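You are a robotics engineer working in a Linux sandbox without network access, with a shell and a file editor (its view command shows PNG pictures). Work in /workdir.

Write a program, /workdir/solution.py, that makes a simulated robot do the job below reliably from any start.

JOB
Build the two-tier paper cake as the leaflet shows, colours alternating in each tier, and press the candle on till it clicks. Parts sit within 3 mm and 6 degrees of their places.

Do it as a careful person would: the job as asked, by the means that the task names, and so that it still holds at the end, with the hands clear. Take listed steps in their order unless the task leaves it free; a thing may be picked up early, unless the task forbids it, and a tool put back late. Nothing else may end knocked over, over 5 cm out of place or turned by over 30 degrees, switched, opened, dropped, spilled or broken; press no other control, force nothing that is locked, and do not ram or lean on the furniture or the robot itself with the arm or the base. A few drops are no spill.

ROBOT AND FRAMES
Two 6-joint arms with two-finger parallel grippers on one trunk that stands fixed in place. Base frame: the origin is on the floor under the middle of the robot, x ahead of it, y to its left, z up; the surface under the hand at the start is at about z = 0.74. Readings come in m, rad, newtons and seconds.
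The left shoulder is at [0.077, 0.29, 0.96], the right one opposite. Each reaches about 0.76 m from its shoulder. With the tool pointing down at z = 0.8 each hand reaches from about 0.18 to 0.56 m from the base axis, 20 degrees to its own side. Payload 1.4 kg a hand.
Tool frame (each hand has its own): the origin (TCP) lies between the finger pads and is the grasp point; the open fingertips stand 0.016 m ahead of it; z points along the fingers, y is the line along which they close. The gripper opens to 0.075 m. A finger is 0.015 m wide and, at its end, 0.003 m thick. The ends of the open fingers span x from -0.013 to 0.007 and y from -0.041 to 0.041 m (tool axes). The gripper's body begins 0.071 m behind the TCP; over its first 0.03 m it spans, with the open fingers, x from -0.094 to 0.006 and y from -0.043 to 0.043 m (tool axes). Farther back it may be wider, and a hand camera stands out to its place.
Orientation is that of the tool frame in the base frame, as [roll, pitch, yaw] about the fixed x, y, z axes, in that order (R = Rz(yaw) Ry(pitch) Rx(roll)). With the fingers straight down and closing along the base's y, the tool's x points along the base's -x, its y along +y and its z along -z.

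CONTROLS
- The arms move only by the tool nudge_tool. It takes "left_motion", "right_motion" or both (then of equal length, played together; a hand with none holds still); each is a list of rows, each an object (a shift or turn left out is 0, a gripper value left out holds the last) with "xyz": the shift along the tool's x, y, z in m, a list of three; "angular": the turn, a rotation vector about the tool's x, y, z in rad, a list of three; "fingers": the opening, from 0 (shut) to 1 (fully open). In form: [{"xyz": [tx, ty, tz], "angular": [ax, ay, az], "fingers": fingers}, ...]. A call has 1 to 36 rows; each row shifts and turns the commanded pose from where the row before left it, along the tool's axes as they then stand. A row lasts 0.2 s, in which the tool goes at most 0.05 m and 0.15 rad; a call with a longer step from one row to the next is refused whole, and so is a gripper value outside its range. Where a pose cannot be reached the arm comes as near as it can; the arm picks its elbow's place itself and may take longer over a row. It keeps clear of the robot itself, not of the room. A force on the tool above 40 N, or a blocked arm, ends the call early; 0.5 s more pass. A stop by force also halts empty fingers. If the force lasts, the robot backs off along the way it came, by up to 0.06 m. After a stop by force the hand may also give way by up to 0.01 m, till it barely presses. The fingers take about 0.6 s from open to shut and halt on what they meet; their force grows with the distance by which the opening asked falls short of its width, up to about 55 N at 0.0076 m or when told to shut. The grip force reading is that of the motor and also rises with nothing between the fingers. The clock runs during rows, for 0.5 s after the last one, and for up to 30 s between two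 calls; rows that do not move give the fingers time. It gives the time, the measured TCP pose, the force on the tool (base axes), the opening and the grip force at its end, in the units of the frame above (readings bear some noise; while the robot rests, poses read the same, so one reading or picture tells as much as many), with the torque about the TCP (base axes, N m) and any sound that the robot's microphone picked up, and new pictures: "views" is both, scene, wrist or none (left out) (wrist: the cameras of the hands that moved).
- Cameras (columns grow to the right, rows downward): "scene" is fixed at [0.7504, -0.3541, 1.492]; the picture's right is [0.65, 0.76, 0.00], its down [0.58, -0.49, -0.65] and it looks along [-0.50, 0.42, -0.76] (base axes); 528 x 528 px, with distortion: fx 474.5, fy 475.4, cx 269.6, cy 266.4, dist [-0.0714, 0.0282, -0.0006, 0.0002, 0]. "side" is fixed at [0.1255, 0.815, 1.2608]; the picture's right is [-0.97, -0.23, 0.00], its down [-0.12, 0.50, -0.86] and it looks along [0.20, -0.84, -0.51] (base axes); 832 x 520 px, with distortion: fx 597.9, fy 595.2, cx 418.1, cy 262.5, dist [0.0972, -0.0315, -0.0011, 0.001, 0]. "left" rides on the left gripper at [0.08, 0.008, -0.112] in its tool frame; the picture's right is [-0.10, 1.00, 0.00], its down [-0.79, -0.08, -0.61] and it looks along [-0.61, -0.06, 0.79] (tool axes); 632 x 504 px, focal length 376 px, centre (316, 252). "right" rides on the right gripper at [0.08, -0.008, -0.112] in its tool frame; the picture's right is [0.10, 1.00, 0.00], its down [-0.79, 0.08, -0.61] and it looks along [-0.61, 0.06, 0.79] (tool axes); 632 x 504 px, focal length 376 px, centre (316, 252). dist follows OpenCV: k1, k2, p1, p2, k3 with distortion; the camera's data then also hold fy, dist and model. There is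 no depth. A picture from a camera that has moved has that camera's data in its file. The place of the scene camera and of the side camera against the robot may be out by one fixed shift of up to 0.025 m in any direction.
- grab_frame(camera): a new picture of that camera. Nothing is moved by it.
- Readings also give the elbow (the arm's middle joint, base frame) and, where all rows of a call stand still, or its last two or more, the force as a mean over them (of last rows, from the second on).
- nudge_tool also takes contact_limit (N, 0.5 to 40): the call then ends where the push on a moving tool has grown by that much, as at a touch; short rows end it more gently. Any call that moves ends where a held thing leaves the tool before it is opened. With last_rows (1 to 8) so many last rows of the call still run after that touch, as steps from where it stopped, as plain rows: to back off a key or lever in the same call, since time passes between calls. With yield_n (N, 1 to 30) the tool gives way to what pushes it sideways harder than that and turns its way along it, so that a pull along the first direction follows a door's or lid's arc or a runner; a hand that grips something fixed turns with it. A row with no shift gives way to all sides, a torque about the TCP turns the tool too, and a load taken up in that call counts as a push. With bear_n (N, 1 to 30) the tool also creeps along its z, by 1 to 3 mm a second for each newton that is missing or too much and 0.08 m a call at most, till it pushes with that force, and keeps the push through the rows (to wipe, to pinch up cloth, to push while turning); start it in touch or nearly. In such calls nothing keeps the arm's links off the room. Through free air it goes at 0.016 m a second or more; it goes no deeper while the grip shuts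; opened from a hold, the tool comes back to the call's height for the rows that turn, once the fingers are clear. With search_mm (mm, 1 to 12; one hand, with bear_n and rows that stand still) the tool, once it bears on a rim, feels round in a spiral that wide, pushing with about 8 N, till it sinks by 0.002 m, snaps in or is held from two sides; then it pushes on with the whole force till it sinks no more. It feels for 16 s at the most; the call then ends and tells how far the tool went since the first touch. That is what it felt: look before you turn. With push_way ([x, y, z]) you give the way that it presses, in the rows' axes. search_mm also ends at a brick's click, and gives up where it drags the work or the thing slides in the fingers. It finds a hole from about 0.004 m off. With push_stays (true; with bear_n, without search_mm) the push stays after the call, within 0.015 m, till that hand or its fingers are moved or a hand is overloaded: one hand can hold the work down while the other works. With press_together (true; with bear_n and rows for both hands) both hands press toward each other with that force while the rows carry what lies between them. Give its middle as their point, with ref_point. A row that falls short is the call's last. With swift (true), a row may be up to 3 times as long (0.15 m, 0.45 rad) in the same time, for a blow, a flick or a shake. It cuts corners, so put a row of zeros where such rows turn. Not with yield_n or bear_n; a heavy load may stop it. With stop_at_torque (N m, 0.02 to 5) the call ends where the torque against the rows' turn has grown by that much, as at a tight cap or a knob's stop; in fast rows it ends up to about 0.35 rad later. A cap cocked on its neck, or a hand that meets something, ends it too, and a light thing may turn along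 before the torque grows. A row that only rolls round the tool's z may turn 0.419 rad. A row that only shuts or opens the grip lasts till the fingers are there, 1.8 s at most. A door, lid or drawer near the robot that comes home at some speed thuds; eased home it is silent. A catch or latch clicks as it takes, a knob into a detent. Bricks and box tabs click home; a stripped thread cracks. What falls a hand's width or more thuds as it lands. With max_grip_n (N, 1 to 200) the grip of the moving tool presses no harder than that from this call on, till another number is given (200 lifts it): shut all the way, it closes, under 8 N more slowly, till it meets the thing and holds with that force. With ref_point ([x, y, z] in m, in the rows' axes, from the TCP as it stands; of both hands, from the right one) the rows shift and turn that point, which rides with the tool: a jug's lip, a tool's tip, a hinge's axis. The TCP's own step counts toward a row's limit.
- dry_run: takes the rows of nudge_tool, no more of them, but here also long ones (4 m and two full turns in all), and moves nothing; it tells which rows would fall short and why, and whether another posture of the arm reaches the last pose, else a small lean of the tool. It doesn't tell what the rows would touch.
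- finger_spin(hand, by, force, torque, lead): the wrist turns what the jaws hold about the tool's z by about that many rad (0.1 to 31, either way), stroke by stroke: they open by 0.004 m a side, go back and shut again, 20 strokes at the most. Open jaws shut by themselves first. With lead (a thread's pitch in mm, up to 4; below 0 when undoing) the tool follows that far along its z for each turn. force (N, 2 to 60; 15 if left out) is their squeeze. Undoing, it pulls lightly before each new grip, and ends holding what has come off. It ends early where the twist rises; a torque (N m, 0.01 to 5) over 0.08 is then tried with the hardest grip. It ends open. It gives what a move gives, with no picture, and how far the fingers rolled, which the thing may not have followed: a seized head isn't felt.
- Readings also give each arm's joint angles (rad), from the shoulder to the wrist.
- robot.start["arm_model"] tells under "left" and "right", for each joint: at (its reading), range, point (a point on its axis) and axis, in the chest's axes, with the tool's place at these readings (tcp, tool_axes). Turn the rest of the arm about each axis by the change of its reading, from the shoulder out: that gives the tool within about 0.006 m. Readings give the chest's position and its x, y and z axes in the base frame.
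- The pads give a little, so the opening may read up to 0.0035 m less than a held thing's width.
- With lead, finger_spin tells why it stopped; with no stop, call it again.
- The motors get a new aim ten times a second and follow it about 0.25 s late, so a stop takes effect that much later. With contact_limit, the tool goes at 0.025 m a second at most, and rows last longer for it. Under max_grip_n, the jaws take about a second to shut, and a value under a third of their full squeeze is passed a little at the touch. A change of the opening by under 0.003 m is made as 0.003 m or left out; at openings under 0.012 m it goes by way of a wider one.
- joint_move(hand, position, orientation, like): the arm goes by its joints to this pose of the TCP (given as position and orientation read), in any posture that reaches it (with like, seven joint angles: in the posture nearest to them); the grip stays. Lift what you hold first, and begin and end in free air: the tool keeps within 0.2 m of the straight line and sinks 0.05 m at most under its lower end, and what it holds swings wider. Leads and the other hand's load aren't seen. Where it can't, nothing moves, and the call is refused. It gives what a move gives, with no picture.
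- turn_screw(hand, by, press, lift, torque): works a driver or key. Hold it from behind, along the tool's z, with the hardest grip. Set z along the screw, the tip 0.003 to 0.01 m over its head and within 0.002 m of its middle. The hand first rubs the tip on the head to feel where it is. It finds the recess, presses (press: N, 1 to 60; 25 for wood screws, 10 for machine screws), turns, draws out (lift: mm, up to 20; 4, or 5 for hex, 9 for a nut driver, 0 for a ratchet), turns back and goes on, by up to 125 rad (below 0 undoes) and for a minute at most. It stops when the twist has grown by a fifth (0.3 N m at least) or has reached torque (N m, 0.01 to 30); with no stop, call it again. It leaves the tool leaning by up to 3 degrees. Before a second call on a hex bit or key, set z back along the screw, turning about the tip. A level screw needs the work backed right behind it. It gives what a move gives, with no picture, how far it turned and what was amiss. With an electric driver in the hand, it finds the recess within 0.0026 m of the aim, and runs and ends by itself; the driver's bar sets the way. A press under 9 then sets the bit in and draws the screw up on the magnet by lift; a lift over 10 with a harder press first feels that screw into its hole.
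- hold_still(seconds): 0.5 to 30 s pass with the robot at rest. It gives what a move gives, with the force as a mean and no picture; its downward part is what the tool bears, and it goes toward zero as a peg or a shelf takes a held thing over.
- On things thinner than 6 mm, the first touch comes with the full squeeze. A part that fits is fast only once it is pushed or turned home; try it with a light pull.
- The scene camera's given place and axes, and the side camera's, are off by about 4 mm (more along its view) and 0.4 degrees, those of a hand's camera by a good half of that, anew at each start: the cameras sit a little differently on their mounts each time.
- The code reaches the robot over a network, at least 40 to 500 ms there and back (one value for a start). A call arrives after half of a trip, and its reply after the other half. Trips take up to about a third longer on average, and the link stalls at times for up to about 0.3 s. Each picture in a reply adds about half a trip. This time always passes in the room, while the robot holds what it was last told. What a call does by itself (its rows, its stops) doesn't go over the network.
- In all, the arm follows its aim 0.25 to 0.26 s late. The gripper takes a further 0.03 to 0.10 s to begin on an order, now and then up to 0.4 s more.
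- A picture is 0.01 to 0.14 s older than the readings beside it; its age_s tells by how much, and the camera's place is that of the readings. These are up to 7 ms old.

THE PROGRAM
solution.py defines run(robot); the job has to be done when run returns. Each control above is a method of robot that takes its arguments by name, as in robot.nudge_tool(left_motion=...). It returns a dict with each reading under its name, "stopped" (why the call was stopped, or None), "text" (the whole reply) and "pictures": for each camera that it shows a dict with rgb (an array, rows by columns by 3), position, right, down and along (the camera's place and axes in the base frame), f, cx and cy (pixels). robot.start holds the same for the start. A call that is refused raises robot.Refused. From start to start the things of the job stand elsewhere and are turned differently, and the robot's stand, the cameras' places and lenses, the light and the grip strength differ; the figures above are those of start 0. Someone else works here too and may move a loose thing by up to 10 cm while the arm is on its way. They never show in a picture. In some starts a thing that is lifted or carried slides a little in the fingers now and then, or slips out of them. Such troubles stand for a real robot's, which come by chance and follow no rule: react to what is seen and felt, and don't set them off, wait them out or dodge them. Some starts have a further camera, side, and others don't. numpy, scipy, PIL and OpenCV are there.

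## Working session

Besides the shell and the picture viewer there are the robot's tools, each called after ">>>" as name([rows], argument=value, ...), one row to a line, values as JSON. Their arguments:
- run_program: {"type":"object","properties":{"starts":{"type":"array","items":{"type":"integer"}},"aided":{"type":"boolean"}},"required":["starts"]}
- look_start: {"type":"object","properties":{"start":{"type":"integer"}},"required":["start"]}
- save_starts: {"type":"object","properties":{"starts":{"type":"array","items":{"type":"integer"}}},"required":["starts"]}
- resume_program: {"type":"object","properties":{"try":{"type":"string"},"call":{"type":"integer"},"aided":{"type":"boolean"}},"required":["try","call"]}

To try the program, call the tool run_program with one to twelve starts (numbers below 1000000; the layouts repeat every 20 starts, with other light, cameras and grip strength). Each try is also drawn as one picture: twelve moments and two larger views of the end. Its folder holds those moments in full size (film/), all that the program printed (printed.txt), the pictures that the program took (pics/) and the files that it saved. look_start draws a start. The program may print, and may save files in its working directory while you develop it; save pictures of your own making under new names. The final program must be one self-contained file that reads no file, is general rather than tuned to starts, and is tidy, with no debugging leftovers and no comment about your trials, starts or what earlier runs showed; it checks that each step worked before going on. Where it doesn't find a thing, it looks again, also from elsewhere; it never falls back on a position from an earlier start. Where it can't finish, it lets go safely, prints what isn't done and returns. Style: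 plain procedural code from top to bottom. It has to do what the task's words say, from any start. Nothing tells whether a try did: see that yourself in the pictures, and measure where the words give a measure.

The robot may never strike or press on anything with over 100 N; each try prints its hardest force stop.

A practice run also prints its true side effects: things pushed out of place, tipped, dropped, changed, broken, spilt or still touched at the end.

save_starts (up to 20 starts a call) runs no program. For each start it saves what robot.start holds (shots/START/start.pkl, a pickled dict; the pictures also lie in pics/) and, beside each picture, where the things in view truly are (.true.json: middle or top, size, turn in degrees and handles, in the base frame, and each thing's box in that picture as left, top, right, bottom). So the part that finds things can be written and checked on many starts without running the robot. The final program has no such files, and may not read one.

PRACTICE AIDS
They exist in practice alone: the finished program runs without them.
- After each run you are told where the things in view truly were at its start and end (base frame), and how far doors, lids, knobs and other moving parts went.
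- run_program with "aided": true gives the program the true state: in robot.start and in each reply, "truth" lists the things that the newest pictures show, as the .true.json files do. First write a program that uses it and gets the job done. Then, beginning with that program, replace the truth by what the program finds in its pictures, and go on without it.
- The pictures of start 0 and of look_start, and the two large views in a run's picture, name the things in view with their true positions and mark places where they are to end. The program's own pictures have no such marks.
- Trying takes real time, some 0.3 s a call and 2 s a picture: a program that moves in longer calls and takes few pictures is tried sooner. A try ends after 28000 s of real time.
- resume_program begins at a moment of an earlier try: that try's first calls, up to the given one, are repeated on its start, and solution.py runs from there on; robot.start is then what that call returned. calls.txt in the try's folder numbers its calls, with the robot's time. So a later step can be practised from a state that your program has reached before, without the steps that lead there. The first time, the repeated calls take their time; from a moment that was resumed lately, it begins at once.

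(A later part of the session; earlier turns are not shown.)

```bash
cd /workdir && ls src dev runs && wc -l src/*.py && cat src/p1*.py src/p2*.py src/p3*.py
```

```text
dev:
ba1.py
ba2.py
ba3.py
base.py
cal.py
col1.py
col2.py
crop.py
e1.py
e2.py
e3.py
kin1.py
kin2.py
lib.py
m.py
mk.sh
mont.py
replay.py
show.py
t_col.py
t_held.py
t_ik.py
t_log.py
t_match.py
t_plan.py
t_start.py
t_truth.py
tab.py
vis0.py
wrap.py
x1.py
x2.py
z.py

runs:
002_start5
003_start10
004_start10
005_start4
007_start10
008_start10
009_start10
009_start4
010_start10
011_start10
012_start10

src:
p1_geometry.py
p2_models.py
p3_arms.py
p4_vision.py
p5_motion.py
p6_plan.py
p7_job.py
   79 src/p1_geometry.py
  180 src/p2_models.py
  118 src/p3_arms.py
  459 src/p4_vision.py
  160 src/p5_motion.py
  120 src/p6_plan.py
  307 src/p7_job.py
 1423 total
"""Build the two-tier paper cake and press the candle on.

The hand cameras fit outline models of the parts. One Kalman filter holds the poses of the
parts together with the errors of both arms, so every picture also calibrates the arm.
Lengths are in millimetres and angles in radians.
"""
import cv2
import numpy as np
from numpy.linalg import inv, norm
from scipy.optimize import linear_sum_assignment
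from scipy.spatial.transform import Rotation

HANDS = ("left", "right")
UP = np.array([0.0, 0.0, 1.0])
NONE = np.zeros(3)
DEGREE = np.pi / 180
TRAY_HEIGHT = 745.0

state = {}


# ---------------------------------------------------------------- frames

def rotation(vector):
    return cv2.Rodrigues(np.array(vector, float))[0]


def rotation_vector(matrix):
    return Rotation.from_matrix(matrix[:3, :3]).as_rotvec()


def frame(place=NONE, turn=NONE):
    pose = np.eye(4)
    pose[:3, :3] = rotation(turn) if np.ndim(turn) == 1 else turn
    pose[:3, 3] = place
    return pose


def shifted(pose, shift):
    return frame(shift) @ pose


def carried(pose, points):
    return np.asarray(points) @ pose[:3, :3].T + pose[:3, 3]


def skew(v):
    return np.array([[0, -v[2], v[1]], [v[2], 0, -v[0]], [-v[1], v[0], 0]])


def adjoint(pose):
    """Map a small shift and turn in the axes of pose to a twist about the base origin."""
    matrix = np.zeros((6, 6))
    matrix[:3, :3] = matrix[3:, 3:] = pose[:3, :3]
    matrix[:3, 3:] = skew(pose[:3, 3]) @ pose[:3, :3]
    return matrix


def angle_about(axis, a, b):
    return np.arctan2(axis @ skew(a) @ b, a @ b - (a @ axis) * (b @ axis))


def wrapped(angle):
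    return (angle + np.pi) % (2 * np.pi) - np.pi


def heading(pose):
    return np.arctan2(pose[1, 0], pose[0, 0])


def tilt(pose):
    return np.arccos(np.clip(pose[2, 2], -1, 1))


def between(a, b, share):
    turn = rotation_vector(a[:3, :3].T @ b[:3, :3])
    return frame(a[:3, 3] + share * (b[:3, 3] - a[:3, 3]), a[:3, :3] @ rotation(share * turn))


# ---------------------------------------------------------------- models of the parts

# log(R/G), log(B/G) and log(G) against the tray's teal, then the spread of each
COLOURS = {
    "any": (0.00, 0.00, 0.00, 9.0, 9.0, 9.0),
    "teal": (0.00, 0.00, -0.10, 0.06, 0.06, 0.6),
    "gold": (0.45, -0.77, -0.35, 0.10, 0.14, 0.8),
    "paper": (0.23, -0.05, 0.05, 0.09, 0.11, 0.6),
    "tube": (0.23, -0.08, -0.30, 0.10, 0.14, 0.7),
    "wood": (0.40, -0.35, -0.40, 0.13, 0.18, 0.8),
    "blue": (-0.25, 0.37, -0.65, 0.16, 0.11, 0.8),
    "wax": (-0.03, 0.22, -0.45, 0.22, 0.13, 0.8),
    "flame": (0.70, -1.10, -0.45, 0.14, 0.30, 0.8),
    "finger": (0.22, -0.05, -1.60, 0.16, 0.16, 0.6),
    "pink": (0.61, 0.13, -0.25, 0.12, 0.07, 0.7),
    "pink rose": (1.30, 0.28, -1.60, 0.30, 0.16, 0.8),
    "brown": (0.55, -0.20, -0.95, 0.09, 0.08, 0.6),
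    "brown rose": (0.30, -0.18, -0.40, 0.10, 0.09, 0.7),
    "yellow": (0.37, -0.90, -0.05, 0.08, 0.16, 0.65),
    "yellow rose": (0.85, -0.69, -0.90, 0.18, 0.20, 0.7),
    "white": (0.24, -0.03, 0.05, 0.07, 0.06, 0.6),
    "white rose": (0.76, 0.20, -0.90, 0.18, 0.10, 0.7),
}
COLOUR_TABLE = np.array(list(COLOURS.values()), np.float32)
COLOUR = {name: index for index, name in enumerate(COLOURS)}


def line(a, b, count, inward, facing, colour):
    """Outline samples: point, tangent, way into the coloured face, face normal, colour."""
    a, b = np.array(a, float), np.array(b, float)
    return [np.r_[a + (i + 0.5) / count * (b - a), (b - a) / norm(b - a), inward, facing, COLOUR[colour]]
            for i in range(count)]


def spokes(count, half=np.pi):
    angles = ((np.arange(count) + 0.5) / count * 2 - 1) * half
    return np.c_[np.cos(angles), np.sin(angles), np.zeros(count)]


def circle(radius, z, count, inward, facing, colour, x=0.0, half=np.pi):
    """As line; inward is (radial, upward) and facing is radial."""
    return [np.r_[radius * out + (x, 0, z), skew(UP) @ out, inward[0] * out + inward[1] * UP,
                  facing * out, COLOUR[colour]] for out in spokes(count, half)]


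def patch(radii, z, count, colour, x=0.0, half=np.pi, sign=1):
    """Samples of a level face: point and colour; a negative colour must be absent there."""
    return [np.r_[radius * out + (x, 0, z), sign * COLOUR[colour]]
            for radius in radii for out in spokes(count, half)]


def prism(corners, low, high):
    """A convex solid as planes: outward normal and offset."""
    corners = np.array(corners, float)[:, :2]
    sides = np.roll(corners, -1, 0) - corners
    normals = np.c_[sides[:, 1], -sides[:, 0]] / norm(sides, axis=1)[:, None]
    walls = np.c_[normals, np.zeros(len(corners)), (normals * corners).sum(1)]
    return np.vstack([walls, (0, 0, 1, high), (0, 0, -1, -low)])


def cylinder(radius, low, high, x=0.0, count=12):
    return prism(radius * spokes(count) + (x, 0, 0), low, high)


def wedge_model(colour, tip, corner, radius, height, rose_x):
    rose, rose_top = colour + " rose", height + 13.7
    bend = ((radius - corner[0]) ** 2 + corner[1] ** 2) / (2 * (radius - corner[0]))
    half, count = np.arcsin(corner[1] / bend), round(radius / 4.3)
    edges = circle(bend, height, count, (-1, 0), 0, colour, radius - bend, half)
    edges += circle(bend, 0, count, (0, 1), 1, "any", radius - bend, half)
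    edges += line((tip[0], -tip[1], height), (*tip, height), 3, (1, 0, 0), NONE, colour)
    edges += circle(9, rose_top, 16, (-1, 0), -1, rose, rose_x) + circle(8.2, height, 16, (0, 1), 1, rose, rose_x)
    faces = patch([3], rose_top, 4, rose, rose_x) + patch([6.5], rose_top, 8, rose, rose_x)
    faces += patch([radius + 5], height, 5, colour, half=0.35, sign=-1)
    for side in (-1, 1):
        a, b = np.array([tip[0], side * tip[1], 0]), np.array([corner[0], side * corner[1], 0])
        out = side * skew(UP) @ (b - a) / norm(b - a)
        top = height * UP
        edges += line(a + top, b + top, count, -out, NONE, colour) + line(a, b, count, UP, out, "any")
        for foot in (a, b):
            edges += line(foot, foot + top, 6, (0.6 * radius, 0, 0) - foot, NONE, "any")
        for share in np.linspace(0.1, 0.92, 8):
            point = a + share * (b - a) + top
            faces += [np.r_[point - 3.5 * out, COLOUR[colour]], np.r_[point + 4 * out, -COLOUR[colour]]]
    outline = np.vstack([(*tip, 0), (tip[0], -tip[1], 0),
                         bend * spokes(5, half * 1.25) + (radius - bend, 0, 0)])
    return {"edges": np.array(edges), "faces": np.array(faces), "round": False,
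            "posts": [(rose_x, 9, height + 4, rose_top, 3, rose)],
            "solids": [prism(outline, 0, height), cylinder(9, height, rose_top, rose_x)],
            "bulk": np.array([(rose_x, 9, rose_top), (0.67 * radius, 1.15 * corner[1], height - 4),
                              (0.33 * radius, 18, height - 4)]),
            "middle": np.array([(tip[0] + radius) / 2, 0, height / 2]), "size": radius * 0.53,
            "grip": np.array([rose_x, 0, height + 2.5]), "width": 18.0, "height": height,
            "aside": 2 + radius / 10, "rise": 60.0}


def plate_model(radius, floor, rim, hub, hub_top):
    inner, outer, rim_top = rim
    count = round(radius * 1.25)
    edges = circle(radius, 0, count, (0, 1), 1, "any") + circle(radius, floor, count, (-1, 0), -1, "gold")
    edges += circle(outer, rim_top, count, (-1, 0), 0, "paper") + circle(inner, rim_top, count, (1, 0), 0, "paper")
    edges += circle(inner, floor, count, (-1, 0), -1, "gold")
    edges += circle(hub, hub_top, 20, (-1, 0), 0, "paper") + circle(hub, floor, 20, (1, 0), 1, "gold")
    faces = patch([inner * 0.6, inner - 7], floor, 20, "gold") + patch([hub - 3.5], hub_top, 6, "paper")
    faces += patch([radius + 8], 0, 20, "gold", sign=-1)
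    return {"edges": np.array(edges), "faces": np.array(faces), "round": True,
            "posts": [(0, hub, floor, hub_top, 10, "tube")],
            "solids": [cylinder(hub, floor, hub_top), cylinder(radius - 0.5, 0, floor - 0.5, count=24)],
            "bulk": np.array([(0, radius, rim_top), (0, hub, hub_top)]),
            "middle": np.array([0, 0, floor]), "size": radius, "floor": floor, "rim": rim_top, "hub": hub_top}


def drum_model():
    model = plate_model(96.6, 12.1, (86.7, 90.4, 18.9), 12.5, 52.3)
    model["posts"].append((0, 4, 52.3, 113, 16, "wood"))
    model["solids"].append(cylinder(4, 52.3, 118))
    return {**model, "bulk": np.vstack([model["bulk"], (0, 4, 118)])}


def board_model():
    model = plate_model(56.2, 2.85, (52.4, 55.8, 8.9), 10.55, 50.6)
    model["edges"] = np.vstack([model["edges"], circle(4.4, 50.6, 12, (1, 0), 0, "paper")])
    return {**model, "grip": np.array([0, 0, 32.0]), "width": 21.1, "aside": 0.0, "rise": 78.0}


def candle_model():
    edges = circle(11, 0, 20, (0, 1), 1, "any") + circle(11, 3.85, 20, (-1, 0), -1, "gold")
    edges += circle(7.4, 3.85, 16, (0, 1), 1, "blue") + circle(7.4, 45.1, 16, (-1, 0), 0, "blue")
    edges += circle(7.5, 15, 14, (0, -1), 1, "blue") + circle(7.5, 38, 14, (0, 1), 1, "blue")
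    faces = sum((patch([4], z, 4, "wax") for z in (10, 18, 26, 34)), []) + patch([4], 41, 6, "blue")
    faces += patch([1], 58, 3, "flame") + patch([14], 4, 8, "blue", sign=-1)
    return {"edges": np.array(edges), "faces": np.array(faces), "round": True,
            "posts": [(0, 7.4, 3.85, 45.1, 16, "wax"), (0, 4.1, 53, 58, 3, "flame")],
            "solids": [cylinder(7.4, 3.85, 45.1), cylinder(4, 45.1, 67), cylinder(11, 0, 3.85)],
            "bulk": np.array([(0, 11, 67)]),
            "middle": np.array([0, 0, 25.0]), "size": 14.0, "grip": np.array([0, 0, 7.0]), "width": 14.8,
            "aside": 0.0, "rise": 30.0}


def finger_model(side):
    inward = np.array([0, -side, 0])
    edges = line((6.8, side * 2.7, 15.8), (6.8, side * 7.5, -11.2), 12, inward, NONE, "finger")
    edges += line((6.8, side * 7.5, -11.2), (6.8, side * 19, -38.7), 11, inward, NONE, "finger")
    edges += line((6.8, 0, 15.8), (6.8, side * 2.7, 15.8), 2, -UP, NONE, "finger")
    edges += line((6.8, 0, 15.8), (-5.8, 0, 15.8), 5, -inward, NONE, "finger")
    edges += line((-5.8, 0, 15.8), (-40.1, side * 1.5, -24.2), 16, -inward, NONE, "finger")
    return {"edges": np.array(edges), "posts": [], "middle": NONE}


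def gripper_solids(gap):
    """The fingers and the body of the gripper, in the tool frame."""
    solids = [np.array([(1, 0, 0, 7), (-1, 0, 0, 94), (0, 1, 0, 48), (0, -1, 0, 48), (0, 0, 1, -58), (0, 0, -1, 200)])]
    for side in (-1, 1):
        for thick, slope, low, high in ((5.6, 0.18, -11.5, 16), (2.8, 0.42, -60, -11.5)):
            planes = np.array([(1, 0, 0, 7), (-1, 0, 0.95, 22), (0, 0, 1, high), (0, 0, -1, -low),
                               (0, -side, 0, -gap / 2), (0, side, slope, gap / 2 + thick)])
            solids.append(planes / norm(planes[:, :3], axis=1)[:, None])
    return solids


def gripper_points(gap):
    """Points all over the fingers, the gripper's body and the camera, in the tool frame."""
    points = [(x, y, z) for x in np.linspace(-94, 7, 11) for y in np.linspace(-48, 48, 11) for z in (-60, -105)]
    points += [(x, y, z) for x in np.linspace(15, 110, 10) for y in np.linspace(-32, 32, 7)
               for z in (-112 + 0.7 * max(min(x, 95) - 70, 0), -135)]
    for z in np.linspace(16, -56, 10):
        thick = max(5.6 - 0.18 * z, 2.8 - 0.42 * z)
        points += [(x, side * (gap / 2 + y), z) for x in np.linspace(0.95 * z - 22, 7, int(3 + (16 - z) / 9))
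                   for y in (0, thick / 2, thick) for side in (-1, 1)]
    return np.array(points)


MODELS = {"drum": drum_model(), "board": board_model(), "candle": candle_model(),
          "finger+": finger_model(1), "finger-": finger_model(-1)}
LARGE, SMALL = ("pink", "brown"), ("yellow", "white")
MODELS.update({name: wedge_model(name, (12.2, 5.07), (78.55, 32.59), 85, 39.7, 68.9) for name in LARGE})
MODELS.update({name: wedge_model(name, (11.6, 6.06), (45.27, 25.47), 52, 31.7, 36.3) for name in SMALL})
KIT = ["drum"] + 4 * ["pink"] + 4 * ["brown"] + ["board"] + 3 * ["yellow"] + 3 * ["white"] + ["candle"]


# ---------------------------------------------------------------- arms

# The errors of an arm, as the filter holds them.
OFFSET, SAG, STAND, PLAY, MOUNT = slice(0, 6), slice(6, 12), slice(12, 18), slice(18, 24), slice(24, 30)
ERROR_SPREAD = np.r_[[0.035] * 6, 0, 2e-5, 3e-5, 8e-5, 8e-5, 0, [20] * 3, [0.012] * 3,
                     [0.6] * 3, [0.0035] * 3, [1.5] * 3, [0.003] * 3]
ARM_SIZE = len(ERROR_SPREAD)
JOINTS = [0, 1, 3, 4, 5, 6]
LEAST_BEND = 0.25
# A joint starts to turn when its aim is FRICTION away from the middle of its dead band, which lies at LEAD.
FRICTION = np.array([0.006, 0.023, 0.015, 0.015, 0.016, 0.016])
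LEAD = np.array([0, -0.004, -0.001, -0.002, 0, 0])


def read_pose(reply, hand):
    turn = Rotation.from_euler("xyz", reply[hand + "_orientation"]).as_matrix()
    return frame(1000 * np.array(reply[hand + "_position"]), turn)


def camera_pose(picture):
    axes = np.transpose([picture["right"], picture["down"], picture["along"]])
    return frame(1000 * np.array(picture["position"]), Rotation.from_matrix(axes).as_matrix())


def load_arm(start, hand):
    model, chest = start["arm_model"][hand], np.array(start["chest position"])
    axes = np.array(model["axis"])[JOINTS]
    axes /= norm(axes, axis=1)[:, None]
    points = 1000 * (np.array(model["point"])[JOINTS] + chest)
    tool = Rotation.from_matrix(np.transpose(model["tool_axes"])).as_matrix()
    first = HANDS.index(hand) * ARM_SIZE
    return {"at": np.array(model["at"])[JOINTS], "range": np.array(model["range"])[JOINTS],
            "axes": axes, "points": points, "tool": frame(1000 * (model["tcp"] + chest), tool),
            "wrist": points[5] + axes[5] * (axes[5] @ (points[4] - points[5])),
            "mount": inv(read_pose(start, hand)) @ camera_pose(start["pictures"][hand]),
            "errors": np.zeros(ARM_SIZE), "columns": slice(first, first + ARM_SIZE),
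            "command": read_pose(start, hand), "lead": LEAD.copy(), "friction": FRICTION.copy(),
            "teal": np.array([-0.2, -0.01, 4.92, 1.0])}


def chain(arm, joints):
    """The tool's pose by the arm model, and the twist of each joint."""
    pose, twists = np.eye(4), np.zeros((6, 6))
    for i, (axis, point) in enumerate(zip(arm["axes"], arm["points"])):
        twists[3:, i] = pose[:3, :3] @ axis
        twists[:3, i] = skew(carried(pose, point)) @ twists[3:, i]
        turn = rotation(axis * (joints[i] - arm["at"][i]))
        pose = pose @ frame(point - turn @ point, turn)
    return pose @ arm["tool"], twists


def model_joints(arm, tool):
    """Invert chain. A pose beyond reach is drawn in; also give by how much."""
    (swing, pitch, _, _, yaw, roll), points = arm["axes"], arm["points"]
    motion = tool @ inv(arm["tool"])
    wrist = carried(motion, arm["wrist"]) - points[0]
    base = angle_about(swing, arm["wrist"] - points[0], wrist)
    back = rotation(-base * swing)
    turn = back @ motion[:3, :3]
    total = angle_about(pitch, skew(pitch) @ roll, skew(pitch) @ turn @ roll)
    turn = rotation(-total * pitch) @ turn
    fifth = angle_about(yaw, roll, turn @ roll)
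    sixth = angle_about(roll, yaw, rotation(-fifth * yaw) @ turn @ yaw)
    upper, fore = points[2] - points[1], points[3] - points[2]
    span = points[0] + back @ wrist + rotation(total * pitch) @ (points[3] - arm["wrist"]) - points[1]
    squares, product = upper @ upper + fore @ fore, 2 * norm(upper) * norm(fore)
    room = np.sqrt(max(squares + product * np.cos(LEAST_BEND) - span[2] ** 2, 1.0))
    short = max(norm(span[:2]) - room, 0.0)
    span[:2] *= 1 - short / norm(span[:2])
    elbow = np.arccos(np.clip((span @ span - squares) / product, -1, 1)) - angle_about(pitch, upper, fore)
    shoulder = angle_about(pitch, upper + rotation(elbow * pitch) @ fore, span)
    joints = arm["at"] + (base, shoulder, elbow, total - shoulder - elbow, fifth, sixth)
    return wrapped(joints), short


def levers(arm, joints):
    """How fast each joint lifts the gripper's weight."""
    pose, twists = chain(arm, joints)
    return twists[2] - skew(carried(pose, (-40, 0, -100)))[2] @ twists[3:]


def corrections(arm):
    errors, shoulder = arm["errors"], frame(arm["points"][0])
    return shoulder @ frame(*errors[STAND].reshape(2, 3)) @ inv(shoulder), frame(*errors[PLAY].reshape(2, 3))


def true_tool(arm, joints):
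    """The tool's true pose at these readings, and its twist for each error of the arm."""
    lever, (stand, play) = levers(arm, joints), corrections(arm)
    pose, twists = chain(arm, joints + arm["errors"][OFFSET] + arm["errors"][SAG] * lever)
    pose, twists = stand @ pose @ play, adjoint(stand) @ twists
    return pose, np.hstack([twists, twists * lever, adjoint(frame(arm["points"][0])), adjoint(pose), np.zeros((6, 6))])


def joints_for(arm, tool):
    """Invert true_tool; also give how far the pose lies beyond reach."""
    stand, play = corrections(arm)
    joints, short = model_joints(arm, inv(stand) @ tool @ inv(play))
    joints = joints - arm["errors"][OFFSET]
    return joints - arm["errors"][SAG] * levers(arm, joints), short


def joint_room(arm, joints):
    return min((joints - arm["range"][:, 0]).min(), (arm["range"][:, 1] - joints).min())


def joints_now(hand):
    return model_joints(state[hand], read_pose(state["reply"], hand))[0]


def tool_now(hand):
    return true_tool(state[hand], joints_now(hand))[0]


def gap_now(hand):
    return 1000 * state["reply"][hand + "_finger_gap"]
```

```bash
cd /workdir && cat src/p4*.py
```

```text
# ---------------------------------------------------------------- the filter

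SIZE = 2 * ARM_SIZE + 6 * len(KIT)
FIT_SLACK = np.diag(np.r_[[0.15] * 3, [0.003] * 3] ** 2)
GOOD_MATCH, FAIR_MATCH = 0.58, 0.5


def start_filter(start):
    state.update(reply=start, spread=np.zeros((SIZE, SIZE)), parts=[], tray=np.zeros((0, 2)))
    for hand in HANDS:
        arm = state[hand] = load_arm(start, hand)
        arm["last_look"] = joints_now(hand)
        pose, twists = true_tool(arm, arm["last_look"])
        rows = (inv(adjoint(pose)) @ twists)[:3]
        state["spread"][arm["columns"], arm["columns"]] = np.linalg.solve(
            np.eye(ARM_SIZE) + np.diag(ERROR_SPREAD ** 2) @ rows.T @ rows / 10 ** 2, np.diag(ERROR_SPREAD ** 2))
    for index, kind in enumerate(KIT):
        first = 2 * ARM_SIZE + 6 * index
        state["parts"].append({"kind": kind, "pose": None, "hand": None, "doubt": True, "match": None, "shown": 0,
                               "seat": None, "columns": slice(first, first + 6)})


def known_parts():
    return [part for part in state["parts"] if part["pose"] is not None]


def pose_of(part):
    return tool_now(part["hand"]) @ part["pose"] if part["hand"] else part["pose"]


def middle_of(part):
    return carried(pose_of(part), MODELS[part["kind"]]["middle"])


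def centre_of(part):
    return part["pose"] @ frame(MODELS[part["kind"]]["middle"])


def loosen(parts, pivot, spreads):
    """Allow that parts have moved as one, by about these shifts along and turns about the axes of pivot."""
    link = np.zeros((SIZE, 6))
    for part in parts:
        link[part["columns"]] = adjoint(inv(centre_of(part)) @ pivot) * spreads
        link[part["columns"]][5] *= not MODELS[part["kind"]]["round"]
    state["spread"] += link @ link.T


def loosen_level(parts, shift, turn, upward=0.0, tip=0.0):
    loosen(parts, centre_of(parts[0]), (shift, shift, upward, tip, tip, turn))


def put(part, pose):
    """Set the pose of a part afresh."""
    part["pose"] = pose
    state["spread"][part["columns"]] = state["spread"][:, part["columns"]] = 0
    loosen_level([part], 0.1, 0.002, 0.15, 0.002)


def pads_of(part):
    """A frame between the pads, with y along their line of closing and z along the held part's upright."""
    up = part["pose"][:3, 2]
    return frame((0.5, 0, 9), (0, np.arctan2(up[0], up[2]), 0))


def forget_play(hand):
    """What the arm model misses holds only near the posture in which it was seen."""
    arm, joints = state[hand], joints_now(hand)
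    keep = 0.95 * np.exp(-norm(joints - arm["last_look"]) / 0.7)
    columns = np.arange(SIZE)[arm["columns"]][PLAY]
    arm["last_look"] = joints
    arm["errors"][PLAY] *= keep
    state["spread"][columns] *= keep
    state["spread"][:, columns] *= keep
    state["spread"][columns, columns] += (1 - keep ** 2) * ERROR_SPREAD[PLAY] ** 2


def snapshot():
    return (state["spread"].copy(), [state[hand]["errors"].copy() for hand in HANDS],
            [part["pose"] for part in state["parts"]])


def restore(saved):
    state["spread"] = saved[0].copy()
    for hand, errors in zip(HANDS, saved[1]):
        state[hand]["errors"] = errors.copy()
    for part, pose in zip(state["parts"], saved[2]):
        part["pose"] = pose


def advance(step):
    for hand in HANDS:
        state[hand]["errors"] += step[state[hand]["columns"]]
    for part in known_parts():
        middle = MODELS[part["kind"]]["middle"]
        shift, turn = step[part["columns"]].reshape(2, 3)
        part["pose"] = part["pose"] @ frame(middle + shift, turn) @ frame(-middle)


def filter_step(terms, taken):
    """The step that best meets the terms, after the step already taken, and the new spread."""
    weight, pull = np.zeros((SIZE, SIZE)), np.zeros(SIZE)
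    for link, rows, misses, weights in terms:
        local = (rows.T * weights) @ rows
        slack = link.T @ inv(np.eye(6) + local @ FIT_SLACK)
        weight += slack @ local @ link
        pull += slack @ ((rows.T * weights) @ misses)
    spread = np.linalg.solve(np.eye(SIZE) + state["spread"] @ weight, state["spread"])
    spread = (spread + spread.T) / 2
    return spread @ (pull + weight @ taken) - taken, spread


# ---------------------------------------------------------------- seeing

def make_view(hand, picture):
    arm, rgb = state[hand], picture["rgb"].astype(np.float32)
    logs = np.log(cv2.GaussianBlur(rgb, (0, 0), 0.8) + 4)
    tint = np.dstack([logs[..., 0] - logs[..., 1], logs[..., 2] - logs[..., 1], logs[..., 1]])
    teal = (tint[..., 0] < -0.1) & (abs(tint[..., 1] + 0.02) < 0.22) & (tint[..., 2] > 4.2)
    arm["teal"] += teal.sum() * np.r_[np.median(tint[teal], 0), 1] if teal.any() else 0
    view = {"hand": hand, "tint": tint - (arm["teal"][:3] / arm["teal"][3]).astype(np.float32), "maps": {},
            "lab": cv2.GaussianBlur(cv2.cvtColor(rgb / 255, cv2.COLOR_RGB2Lab), (0, 0), 0.8),
            "f": picture["f"], "centre": np.array([picture["cx"], picture["cy"]]) - 0.5,
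            "size": np.array(rgb.shape[1::-1]), "joints": joints_now(hand), "gap": gap_now(hand)}
    aim(view)
    return view


def aim(view):
    """Bring the camera of a view, and all that can hide things in it, up to the filter."""
    arm = state[view["hand"]]
    view["tool"], view["twists"] = true_tool(arm, view["joints"])
    view["camera"] = view["tool"] @ arm["mount"] @ frame(*arm["errors"][MOUNT].reshape(2, 3))
    view["near"] = [(view["tool"], solid + (0, 0, 0, 2.5)) for solid in gripper_solids(view["gap"])]
    view["far"] = [(np.eye(4), np.array([(1, 0, 0, SLAB[0]), (0, 0, 1, SLAB[1]), (0, 0, -1, -830)]))]
    for part in known_parts():
        view["near" if part["hand"] else "far"] += [(pose_of(part), solid) for solid in MODELS[part["kind"]]["solids"]]


def project(view, points):
    local = (points - view["camera"][:3, 3]) @ view["camera"][:3, :3]
    return local[..., :2] / np.maximum(local[..., 2:], 1) * view["f"] + view["centre"]


def in_sight(view, points, solids):
    """The indices of the points that lie in the picture with no solid before them."""
    eye, pixels = view["camera"][:3, 3], project(view, points)
    seen = np.flatnonzero(((pixels > 4) & (pixels < view["size"] - 5)).all(1))
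    points = points + 2 * (eye - points) / norm(eye - points, axis=1)[:, None]
    for pose, planes in solids:
        normals = planes[:, :3] @ pose[:3, :3].T
        start = (points[seen] - pose[:3, 3]) @ normals.T - planes[:, 3]
        change = normals @ (eye - pose[:3, 3]) - planes[:, 3] - start + 1e-9
        enter = np.where(change < 0, -start / change, 0).max(1, initial=0)
        seen = seen[enter >= np.where(change > 0, -start / change, 1).min(1, initial=1)]
    return seen


def likeness(tint, colours):
    table = COLOUR_TABLE[colours]
    return np.exp(-0.5 * np.square((tint - table[..., :3]) / table[..., 3:]).sum(-1))


def link_of(view, part):
    """How the filter's state moves a part against the camera, in the axes of the part."""
    columns, link = state[view["hand"]]["columns"], np.zeros((6, SIZE))
    link[:, columns][:, MOUNT] = -adjoint(view["camera"])
    if not part["hand"]:
        link[:, columns] -= view["twists"]
    centre = pose_of(part) @ frame(MODELS[part["kind"]]["middle"])
    link = inv(adjoint(centre)) @ link
    if "columns" in part:
        link[:, part["columns"]] = np.eye(6)
    return link, centre


def pixel_rows(view, centre, points, normals):
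    """How far points move along normals in the picture as their part moves."""
    local = (points - view["camera"][:3, 3]) @ view["camera"][:3, :3]
    slope = np.c_[normals, -(normals * local[:, :2]).sum(1) / local[:, 2]] * view["f"] / local[:, 2:]
    slope = slope @ view["camera"][:3, :3].T @ centre[:3, :3]
    return np.c_[slope, np.cross(carried(inv(centre), points), slope)]


def outline(view, part):
    """The visible outline of a part: points, pixels, outward normals in the picture and colours."""
    model, pose, eye = MODELS[part["kind"]], pose_of(part), view["camera"][:3, 3]
    edges = [model["edges"]]
    for x, radius, low, high, count, colour in model["posts"]:
        ray = (carried(inv(pose), eye) - (x, 0, 0)) * (1, 1, 0)
        for side in (-1, 1):
            out = rotation(side * np.arccos(min(radius / norm(ray), 1)) * UP) @ ray / norm(ray)
            edges.append(line(radius * out + (x, 0, low), radius * out + (x, 0, high), count, -out, NONE, colour))
    edges = np.vstack(edges)
    points = carried(pose, edges[:, :3])
    along, inward, facing = (edges[:, i:i + 3] @ pose[:3, :3].T for i in (3, 6, 9))
    rays = (eye - points) / norm(eye - points, axis=1)[:, None]
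    keep = (abs((along * rays).sum(1)) < 0.95) & (~facing.any(1) | ((facing * rays).sum(1) > 0.15))
    keep = np.flatnonzero(keep)
    keep = keep[in_sight(view, points[keep], view["near"] + view["far"] if "columns" in part else [])]
    points, along, inward = points[keep], along[keep], inward[keep]
    pixels = project(view, points)
    normals = (project(view, points + 0.1 * along) - pixels)[:, ::-1] * (1, -1)
    normals /= norm(normals, axis=1)[:, None]
    normals[((project(view, points + 0.01 * inward) - pixels) * normals).sum(1) > 0] *= -1
    return points, pixels, normals, edges[keep, 12].astype(int)


def edges_near(view, pixels, normals, colours, reach):
    """Steps in the picture along each normal: their offsets, and how well each fits the colour."""
    steps, along = np.arange(-reach - 2, reach + 3), normals[:, ::-1] * (1, -1)
    lab = tint = 0
    for aside in (-1.5, 0, 1.5):
        xy = ((pixels + aside * along)[:, None] + steps[:, None] * normals[:, None]).astype(np.float32)
        lab = lab + cv2.remap(view["lab"], xy, None, cv2.INTER_LINEAR, borderMode=cv2.BORDER_REPLICATE) / 3
        tint = tint + cv2.remap(view["tint"], xy, None, cv2.INTER_LINEAR, borderMode=cv2.BORDER_REPLICATE) / 3
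    slope = norm(lab[:, 2:] - lab[:, :-2], axis=2)
    before, here, after = slope[:, :-2], slope[:, 1:-1], slope[:, 2:]
    peak = (here > before) & (here >= after)
    offsets = steps[2:-2] + peak * 0.5 * (before - after) / np.minimum(before - 2 * here + after, -1e-6)
    inside = np.sqrt(likeness(tint[:, :-4], colours[:, None])) * np.where(colours == COLOUR["any"], 0.5, 1)[:, None]
    return offsets, peak * here ** 2 / (here ** 2 + 16) * (0.05 + 0.95 * inside)


def fit_outlines(view, parts):
    """Fit the filter to the edges in the view, and note in each part how well it matches."""
    taken, spread = np.zeros(SIZE), state["spread"]
    for shrinks in ((1, 0.7), (0.5, 0.35), (0.2, 0)):
        samples = []
        for part in parts:
            points, pixels, normals, colours = outline(view, part)
            part["match"], part["shown"] = None, np.count_nonzero(colours)
            if part["shown"] >= 14:
                link, centre = link_of(view, part)
                rows = pixel_rows(view, centre, points, normals)
                blur = np.clip(np.sqrt(((rows @ link @ state["spread"]) * (rows @ link)).sum(1)), 2, 7)
                reach = int(3 + 2.2 * shrinks[0] * blur.max())
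                samples.append((part, link, rows, colours, blur, *edges_near(view, pixels, normals, colours, reach)))
        step = np.zeros(SIZE)
        for shrink in np.repeat(shrinks, 2):
            terms = []
            for part, link, rows, colours, blur, offsets, strengths in samples:
                width = np.maximum(shrink * blur, 1)
                odds = strengths * np.exp(-0.5 * ((offsets - (rows @ (link @ step))[:, None]) / width[:, None]) ** 2)
                total = odds.sum(1)
                found = total / (total + 0.15)
                part["match"] = found[colours > 0].mean()
                terms.append((link, rows, (odds * offsets).sum(1) / (total + 1e-9), found / width ** 2))
            step, spread = filter_step(terms, taken)
        advance(step)
        taken += step
        aim(view)
    state["spread"] = spread


def open_pixels(view):
    """Where the picture is not covered by the hand or what it holds."""
    if "open" not in view:
        columns, rows = np.meshgrid(*(np.arange(2, size, 4) for size in view["size"]))
        rays = np.c_[(np.c_[columns.ravel(), rows.ravel()] - view["centre"]) / view["f"], np.ones(rows.size)]
        mask = np.zeros(rows.size, np.float32)
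        mask[in_sight(view, carried(view["camera"], 400 * rays), view["near"])] = 1
        view["open"] = cv2.resize(mask.reshape(rows.shape), tuple(view["size"]), interpolation=cv2.INTER_NEAREST)
    return view["open"]


def colour_scores(view, faces, places, turn):
    """How well the face samples show their colours when turned and set at each of the places."""
    pixels = project(view, places[:, None] + faces[:, :3] @ rotation(turn * UP).T)
    pixels = np.clip(np.rint(pixels), 0, view["size"] - 1).astype(int)
    index = pixels[..., 1] * view["size"][0] + pixels[..., 0]
    shown, scores = open_pixels(view).ravel()[index], np.ones(len(places))
    colours = np.unique(faces[:, 3]).astype(int)
    for colour in colours:
        if abs(colour) not in view["maps"]:
            view["maps"][abs(colour)] = np.sqrt(likeness(view["tint"], abs(colour))).ravel()
        group = faces[:, 3] == colour
        hits, count = (view["maps"][abs(colour)][index[:, group]] * shown[:, group]).sum(1), shown[:, group].sum(1)
        if colour > 0:
            scores *= (hits / np.maximum(count, 0.6 * group.sum())) ** (1 / (colours > 0).sum())
        else:
            scores *= 1 - 0.7 * hits / np.maximum(count, 1)
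    return scores


def colour_search(view, faces, pivot, radius, turn, count=1):
    """The best level moves, within a radius and a turn about pivot, of face samples: (score, move)."""
    faces = faces - np.r_[pivot, 0]
    step = np.clip(radius / 4, 2, 6)
    line_of_steps = np.arange(-(radius // step), radius // step + 1) * step
    places = pivot + np.array(np.meshgrid(line_of_steps, line_of_steps, 0)).reshape(3, -1).T
    places = places[(abs(project(view, places) - view["centre"]) < view["size"] / 2 + 60).all(1)]
    turns = np.arange(-(turn // (step / 18)), turn // (step / 18) + 1) * step / 18
    scores = np.array([colour_scores(view, faces, places, angle) for angle in turns])
    around = np.array(np.meshgrid((-1, 0, 1), (-1, 0, 1), 0)).reshape(3, -1).T
    moves = []
    while len(moves) < count and scores.size and scores.max() > 0.2:
        row, column = np.unravel_index(scores.argmax(), scores.shape)
        place, angle = places[column], turns[row]
        scores[:, norm(places - place, axis=1) < 22] = 0
        for fine in (step / 2, step / 3, step / 5):
            angles = angle + (np.array([-1, 0, 1]) * fine / 18 if turn else np.zeros(1))
            local = np.array([colour_scores(view, faces, place + fine * around, a) for a in angles])
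            row, column = np.unravel_index(local.argmax(), local.shape)
            place, angle = place + fine * around[column], angles[row]
        moves.append((local.max(), frame(place, angle * UP) @ frame(-pivot)))
    return moves


def faces_of(kind, pose):
    faces = MODELS[kind]["faces"]
    return np.c_[carried(pose, faces[:, :3]), faces[:, 3]]


def align(view, part):
    """Find a part by its colours where the filter is too unsure to go by edges."""
    link, centre = link_of(view, part)
    unsure = np.sqrt(np.diag(link @ state["spread"] @ link.T))
    faces = faces_of(part["kind"], part["pose"])
    seen = faces[in_sight(view, faces[:, :3], view["near"] + view["far"])]
    if unsure[:2].max() < 1.5 or len(seen) < 0.6 * len(faces):
        return
    turn = 0 if MODELS[part["kind"]]["round"] else 3 * unsure[5] + 0.1
    for score, move in colour_search(view, faces, centre[:3, 3], min(3 * unsure[:2].max() + 4, 45), turn):
        if score > 0.45:
            points = seen[:, :3].repeat(2, 0)
            normals = np.tile(np.eye(2), (len(seen), 1))
            misses = ((project(view, carried(move, points)) - project(view, points)) * normals).sum(1)
            rows = pixel_rows(view, centre, points, normals)
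            weights = np.full(len(rows), 0.5 / np.square(rows[:, :2]).sum())
            step, state["spread"] = filter_step([(link, rows, misses, weights)], np.zeros(SIZE))
            advance(step)
            aim(view)


def discover(view, kind):
    """Give what shows of this kind, and is not yet explained, to the parts that are in doubt."""
    model, camera = MODELS[kind], view["camera"]
    family = [part for part in state["parts"] if part["kind"] == kind]
    ahead = camera[:3, :3] @ (0, -0.3, 1)
    rest = frame(camera[:3, 3] + ahead * (TRAY_HEIGHT - camera[2, 3]) / ahead[2])
    pivot, radius = carried(rest, model["middle"]), 1.1 * (camera[2, 3] - TRAY_HEIGHT)
    for score, move in colour_search(view, faces_of(kind, rest), pivot, radius, 0 if model["round"] else np.pi,
                                     len(family) + 2):
        place = carried(move, pivot)
        doubted = [part for part in family if part["doubt"] and not part["hand"]]
        explained = any(norm((middle_of(part) - place)[:2]) < (25 if part["match"] else 45)
                        for part in family if not part["doubt"])
        if score < 0.4 or explained or not doubted:
            continue
        part = min(doubted, key=lambda other: 150 if other["pose"] is None else norm(middle_of(other) - place))
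        saved = snapshot()
        best = (0.64, saved, None)
        for turn in (0, -2.1, 2.1) if kind in SMALL else (0,):
            restore(saved)
            put(part, move @ rest @ frame(model["middle"] + (4, 0, 0), turn * UP) @ frame(-model["middle"] - (4, 0, 0)))
            loosen_level([part], 3, 0.1, *((6, 0.08) if kind == "board" else ()))
            aim(view)
            fit_outlines(view, [part])
            if (part["match"] or 0) > best[0]:
                best = (part["match"], snapshot(), part["match"])
        restore(best[1])
        part.update(match=best[2], doubt=best[2] is None)
        aim(view)


def note_tray(view):
    """Widen the known floor of the tray by the largest teal patch in the view."""
    teal = (likeness(view["tint"][::4, ::4], COLOUR["teal"]) > 0.3).astype(np.uint8)
    count, labels, stats, _ = cv2.connectedComponentsWithStats(cv2.erode(teal, np.ones((3, 3))))
    if count > 1 and stats[1:, 4].max() > 400 and any(part["match"] for part in known_parts() if not part["hand"]):
        pixels = 4 * np.argwhere(labels == 1 + stats[1:, 4].argmax())[:, ::-1]
        rays = np.c_[(pixels - view["centre"]) / view["f"], np.ones(len(pixels))] @ view["camera"][:3, :3].T
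        rays = rays[rays[:, 2] < -0.6]
        eye = view["camera"][:3, 3]
        points = np.vstack([state["tray"], (eye + rays * (TRAY_HEIGHT - eye[2]) / rays[:, 2:])[:, :2]])
        state["tray"] = cv2.convexHull(points.astype(np.float32))[:, 0] if len(points) else points


def mean_match(parts):
    seen = [part for part in parts if part["match"] is not None]
    return np.average([part["match"] for part in seen], weights=[part["shown"] for part in seen]) if seen else 0


def best_fit(view, parts, trials, bar):
    """Try moves of parts, each with its spreads and a handicap, and keep the one that matches best above bar."""
    saved = snapshot()
    best = (bar, saved, [part["match"] for part in parts])
    for pivot, move, spreads, handicap in trials:
        for part in parts:
            part["pose"] = pivot @ move @ inv(pivot) @ part["pose"]
        loosen(parts, pivot, spreads)
        aim(view)
        if spreads[0] > 2:
            for part in parts:
                align(view, part)
        fit_outlines(view, parts)
        if mean_match(parts) - handicap > best[0]:
            best = (mean_match(parts) - handicap, snapshot(), [part["match"] for part in parts])
        restore(saved)
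    restore(best[1])
    for part, match in zip(parts, best[2]):
        part["match"] = match
    aim(view)


def follow_held(view, part):
    """Fit a held part, which may have slid down between the pads or swung about them."""
    pads, still = pads_of(part), np.eye(4)
    trials = [(pads, still, (0.1, 0.03, 0.2, 0.001, 0.004, 0.003), 0)]
    trials += [(pads, frame(-sink * UP), (0.5, 0.1, 1.5, 0.004, 0.02, 0.02), 0.04) for sink in (-3, 0, 3, 6, 9, 12, 16)]
    trials += [(pads, frame(NONE, (0, swing, 0)), (1, 0.1, 2, 0.01, 0.05, 0.08), 0.1) for swing in (-0.2, -0.1, 0, 0.1, 0.2)]
    best_fit(view, [part], trials, 0.3)


def follow_nudged(view, parts):
    """Fit parts that no longer match where they were."""
    pivot, still = centre_of(parts[0]), np.eye(4)
    trials = [(pivot, still, (1.5, 1.5, 0, 0, 0, 0.04), 0), (pivot, still, (10, 10, 0, 0, 0, 0.2), 0.04)]
    if len(parts) == 1:
        trials.append((pivot, still, (3, 3, 4, 0.06, 0.06, 0.06), 0.1))
    best_fit(view, parts, trials, max(mean_match(parts) + 0.06, GOOD_MATCH))


def study(hand, picture):
    """Take in a new picture from a hand's camera."""
    forget_play(hand)
    view = make_view(hand, picture)
    fingers = [{"kind": kind, "hand": hand, "pose": frame((0, side * view["gap"] / 2, 0))}
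               for kind, side in (("finger+", 1), ("finger-", -1))]
    for part in state["parts"]:
        part["match"] = None
    parts = standing = [part for part in known_parts() if not part["hand"]]
    for part in parts:
        if not part["doubt"]:
            align(view, part)
    saved = snapshot()
    for _ in range(4):
        fit_outlines(view, fingers + parts)
        poor = [part for part in parts if part["match"] is not None and part["match"] < FAIR_MATCH]
        if not poor:
            break
        limit = (min(part["match"] for part in poor) + FAIR_MATCH) / 2
        parts = [part for part in parts if part["match"] is None or part["match"] > limit]
        restore(saved)
        aim(view)
    for part in standing:
        if part["match"] is not None and part["shown"] >= 30:
            if part["match"] < GOOD_MATCH and not part["doubt"] and not (part["kind"] == "drum" and seated()):
                follow_nudged(view, [part])
            part["doubt"] = part["match"] < (GOOD_MATCH if part["doubt"] else FAIR_MATCH - 0.05)
    if held_by(hand):
        follow_held(view, held_by(hand))
    for kind in dict.fromkeys(part["kind"] for part in state["parts"] if part["doubt"] and part["seat"] is None):
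        if kind != "drum" or not seated():
            discover(view, kind)
    note_tray(view)
    return view
```

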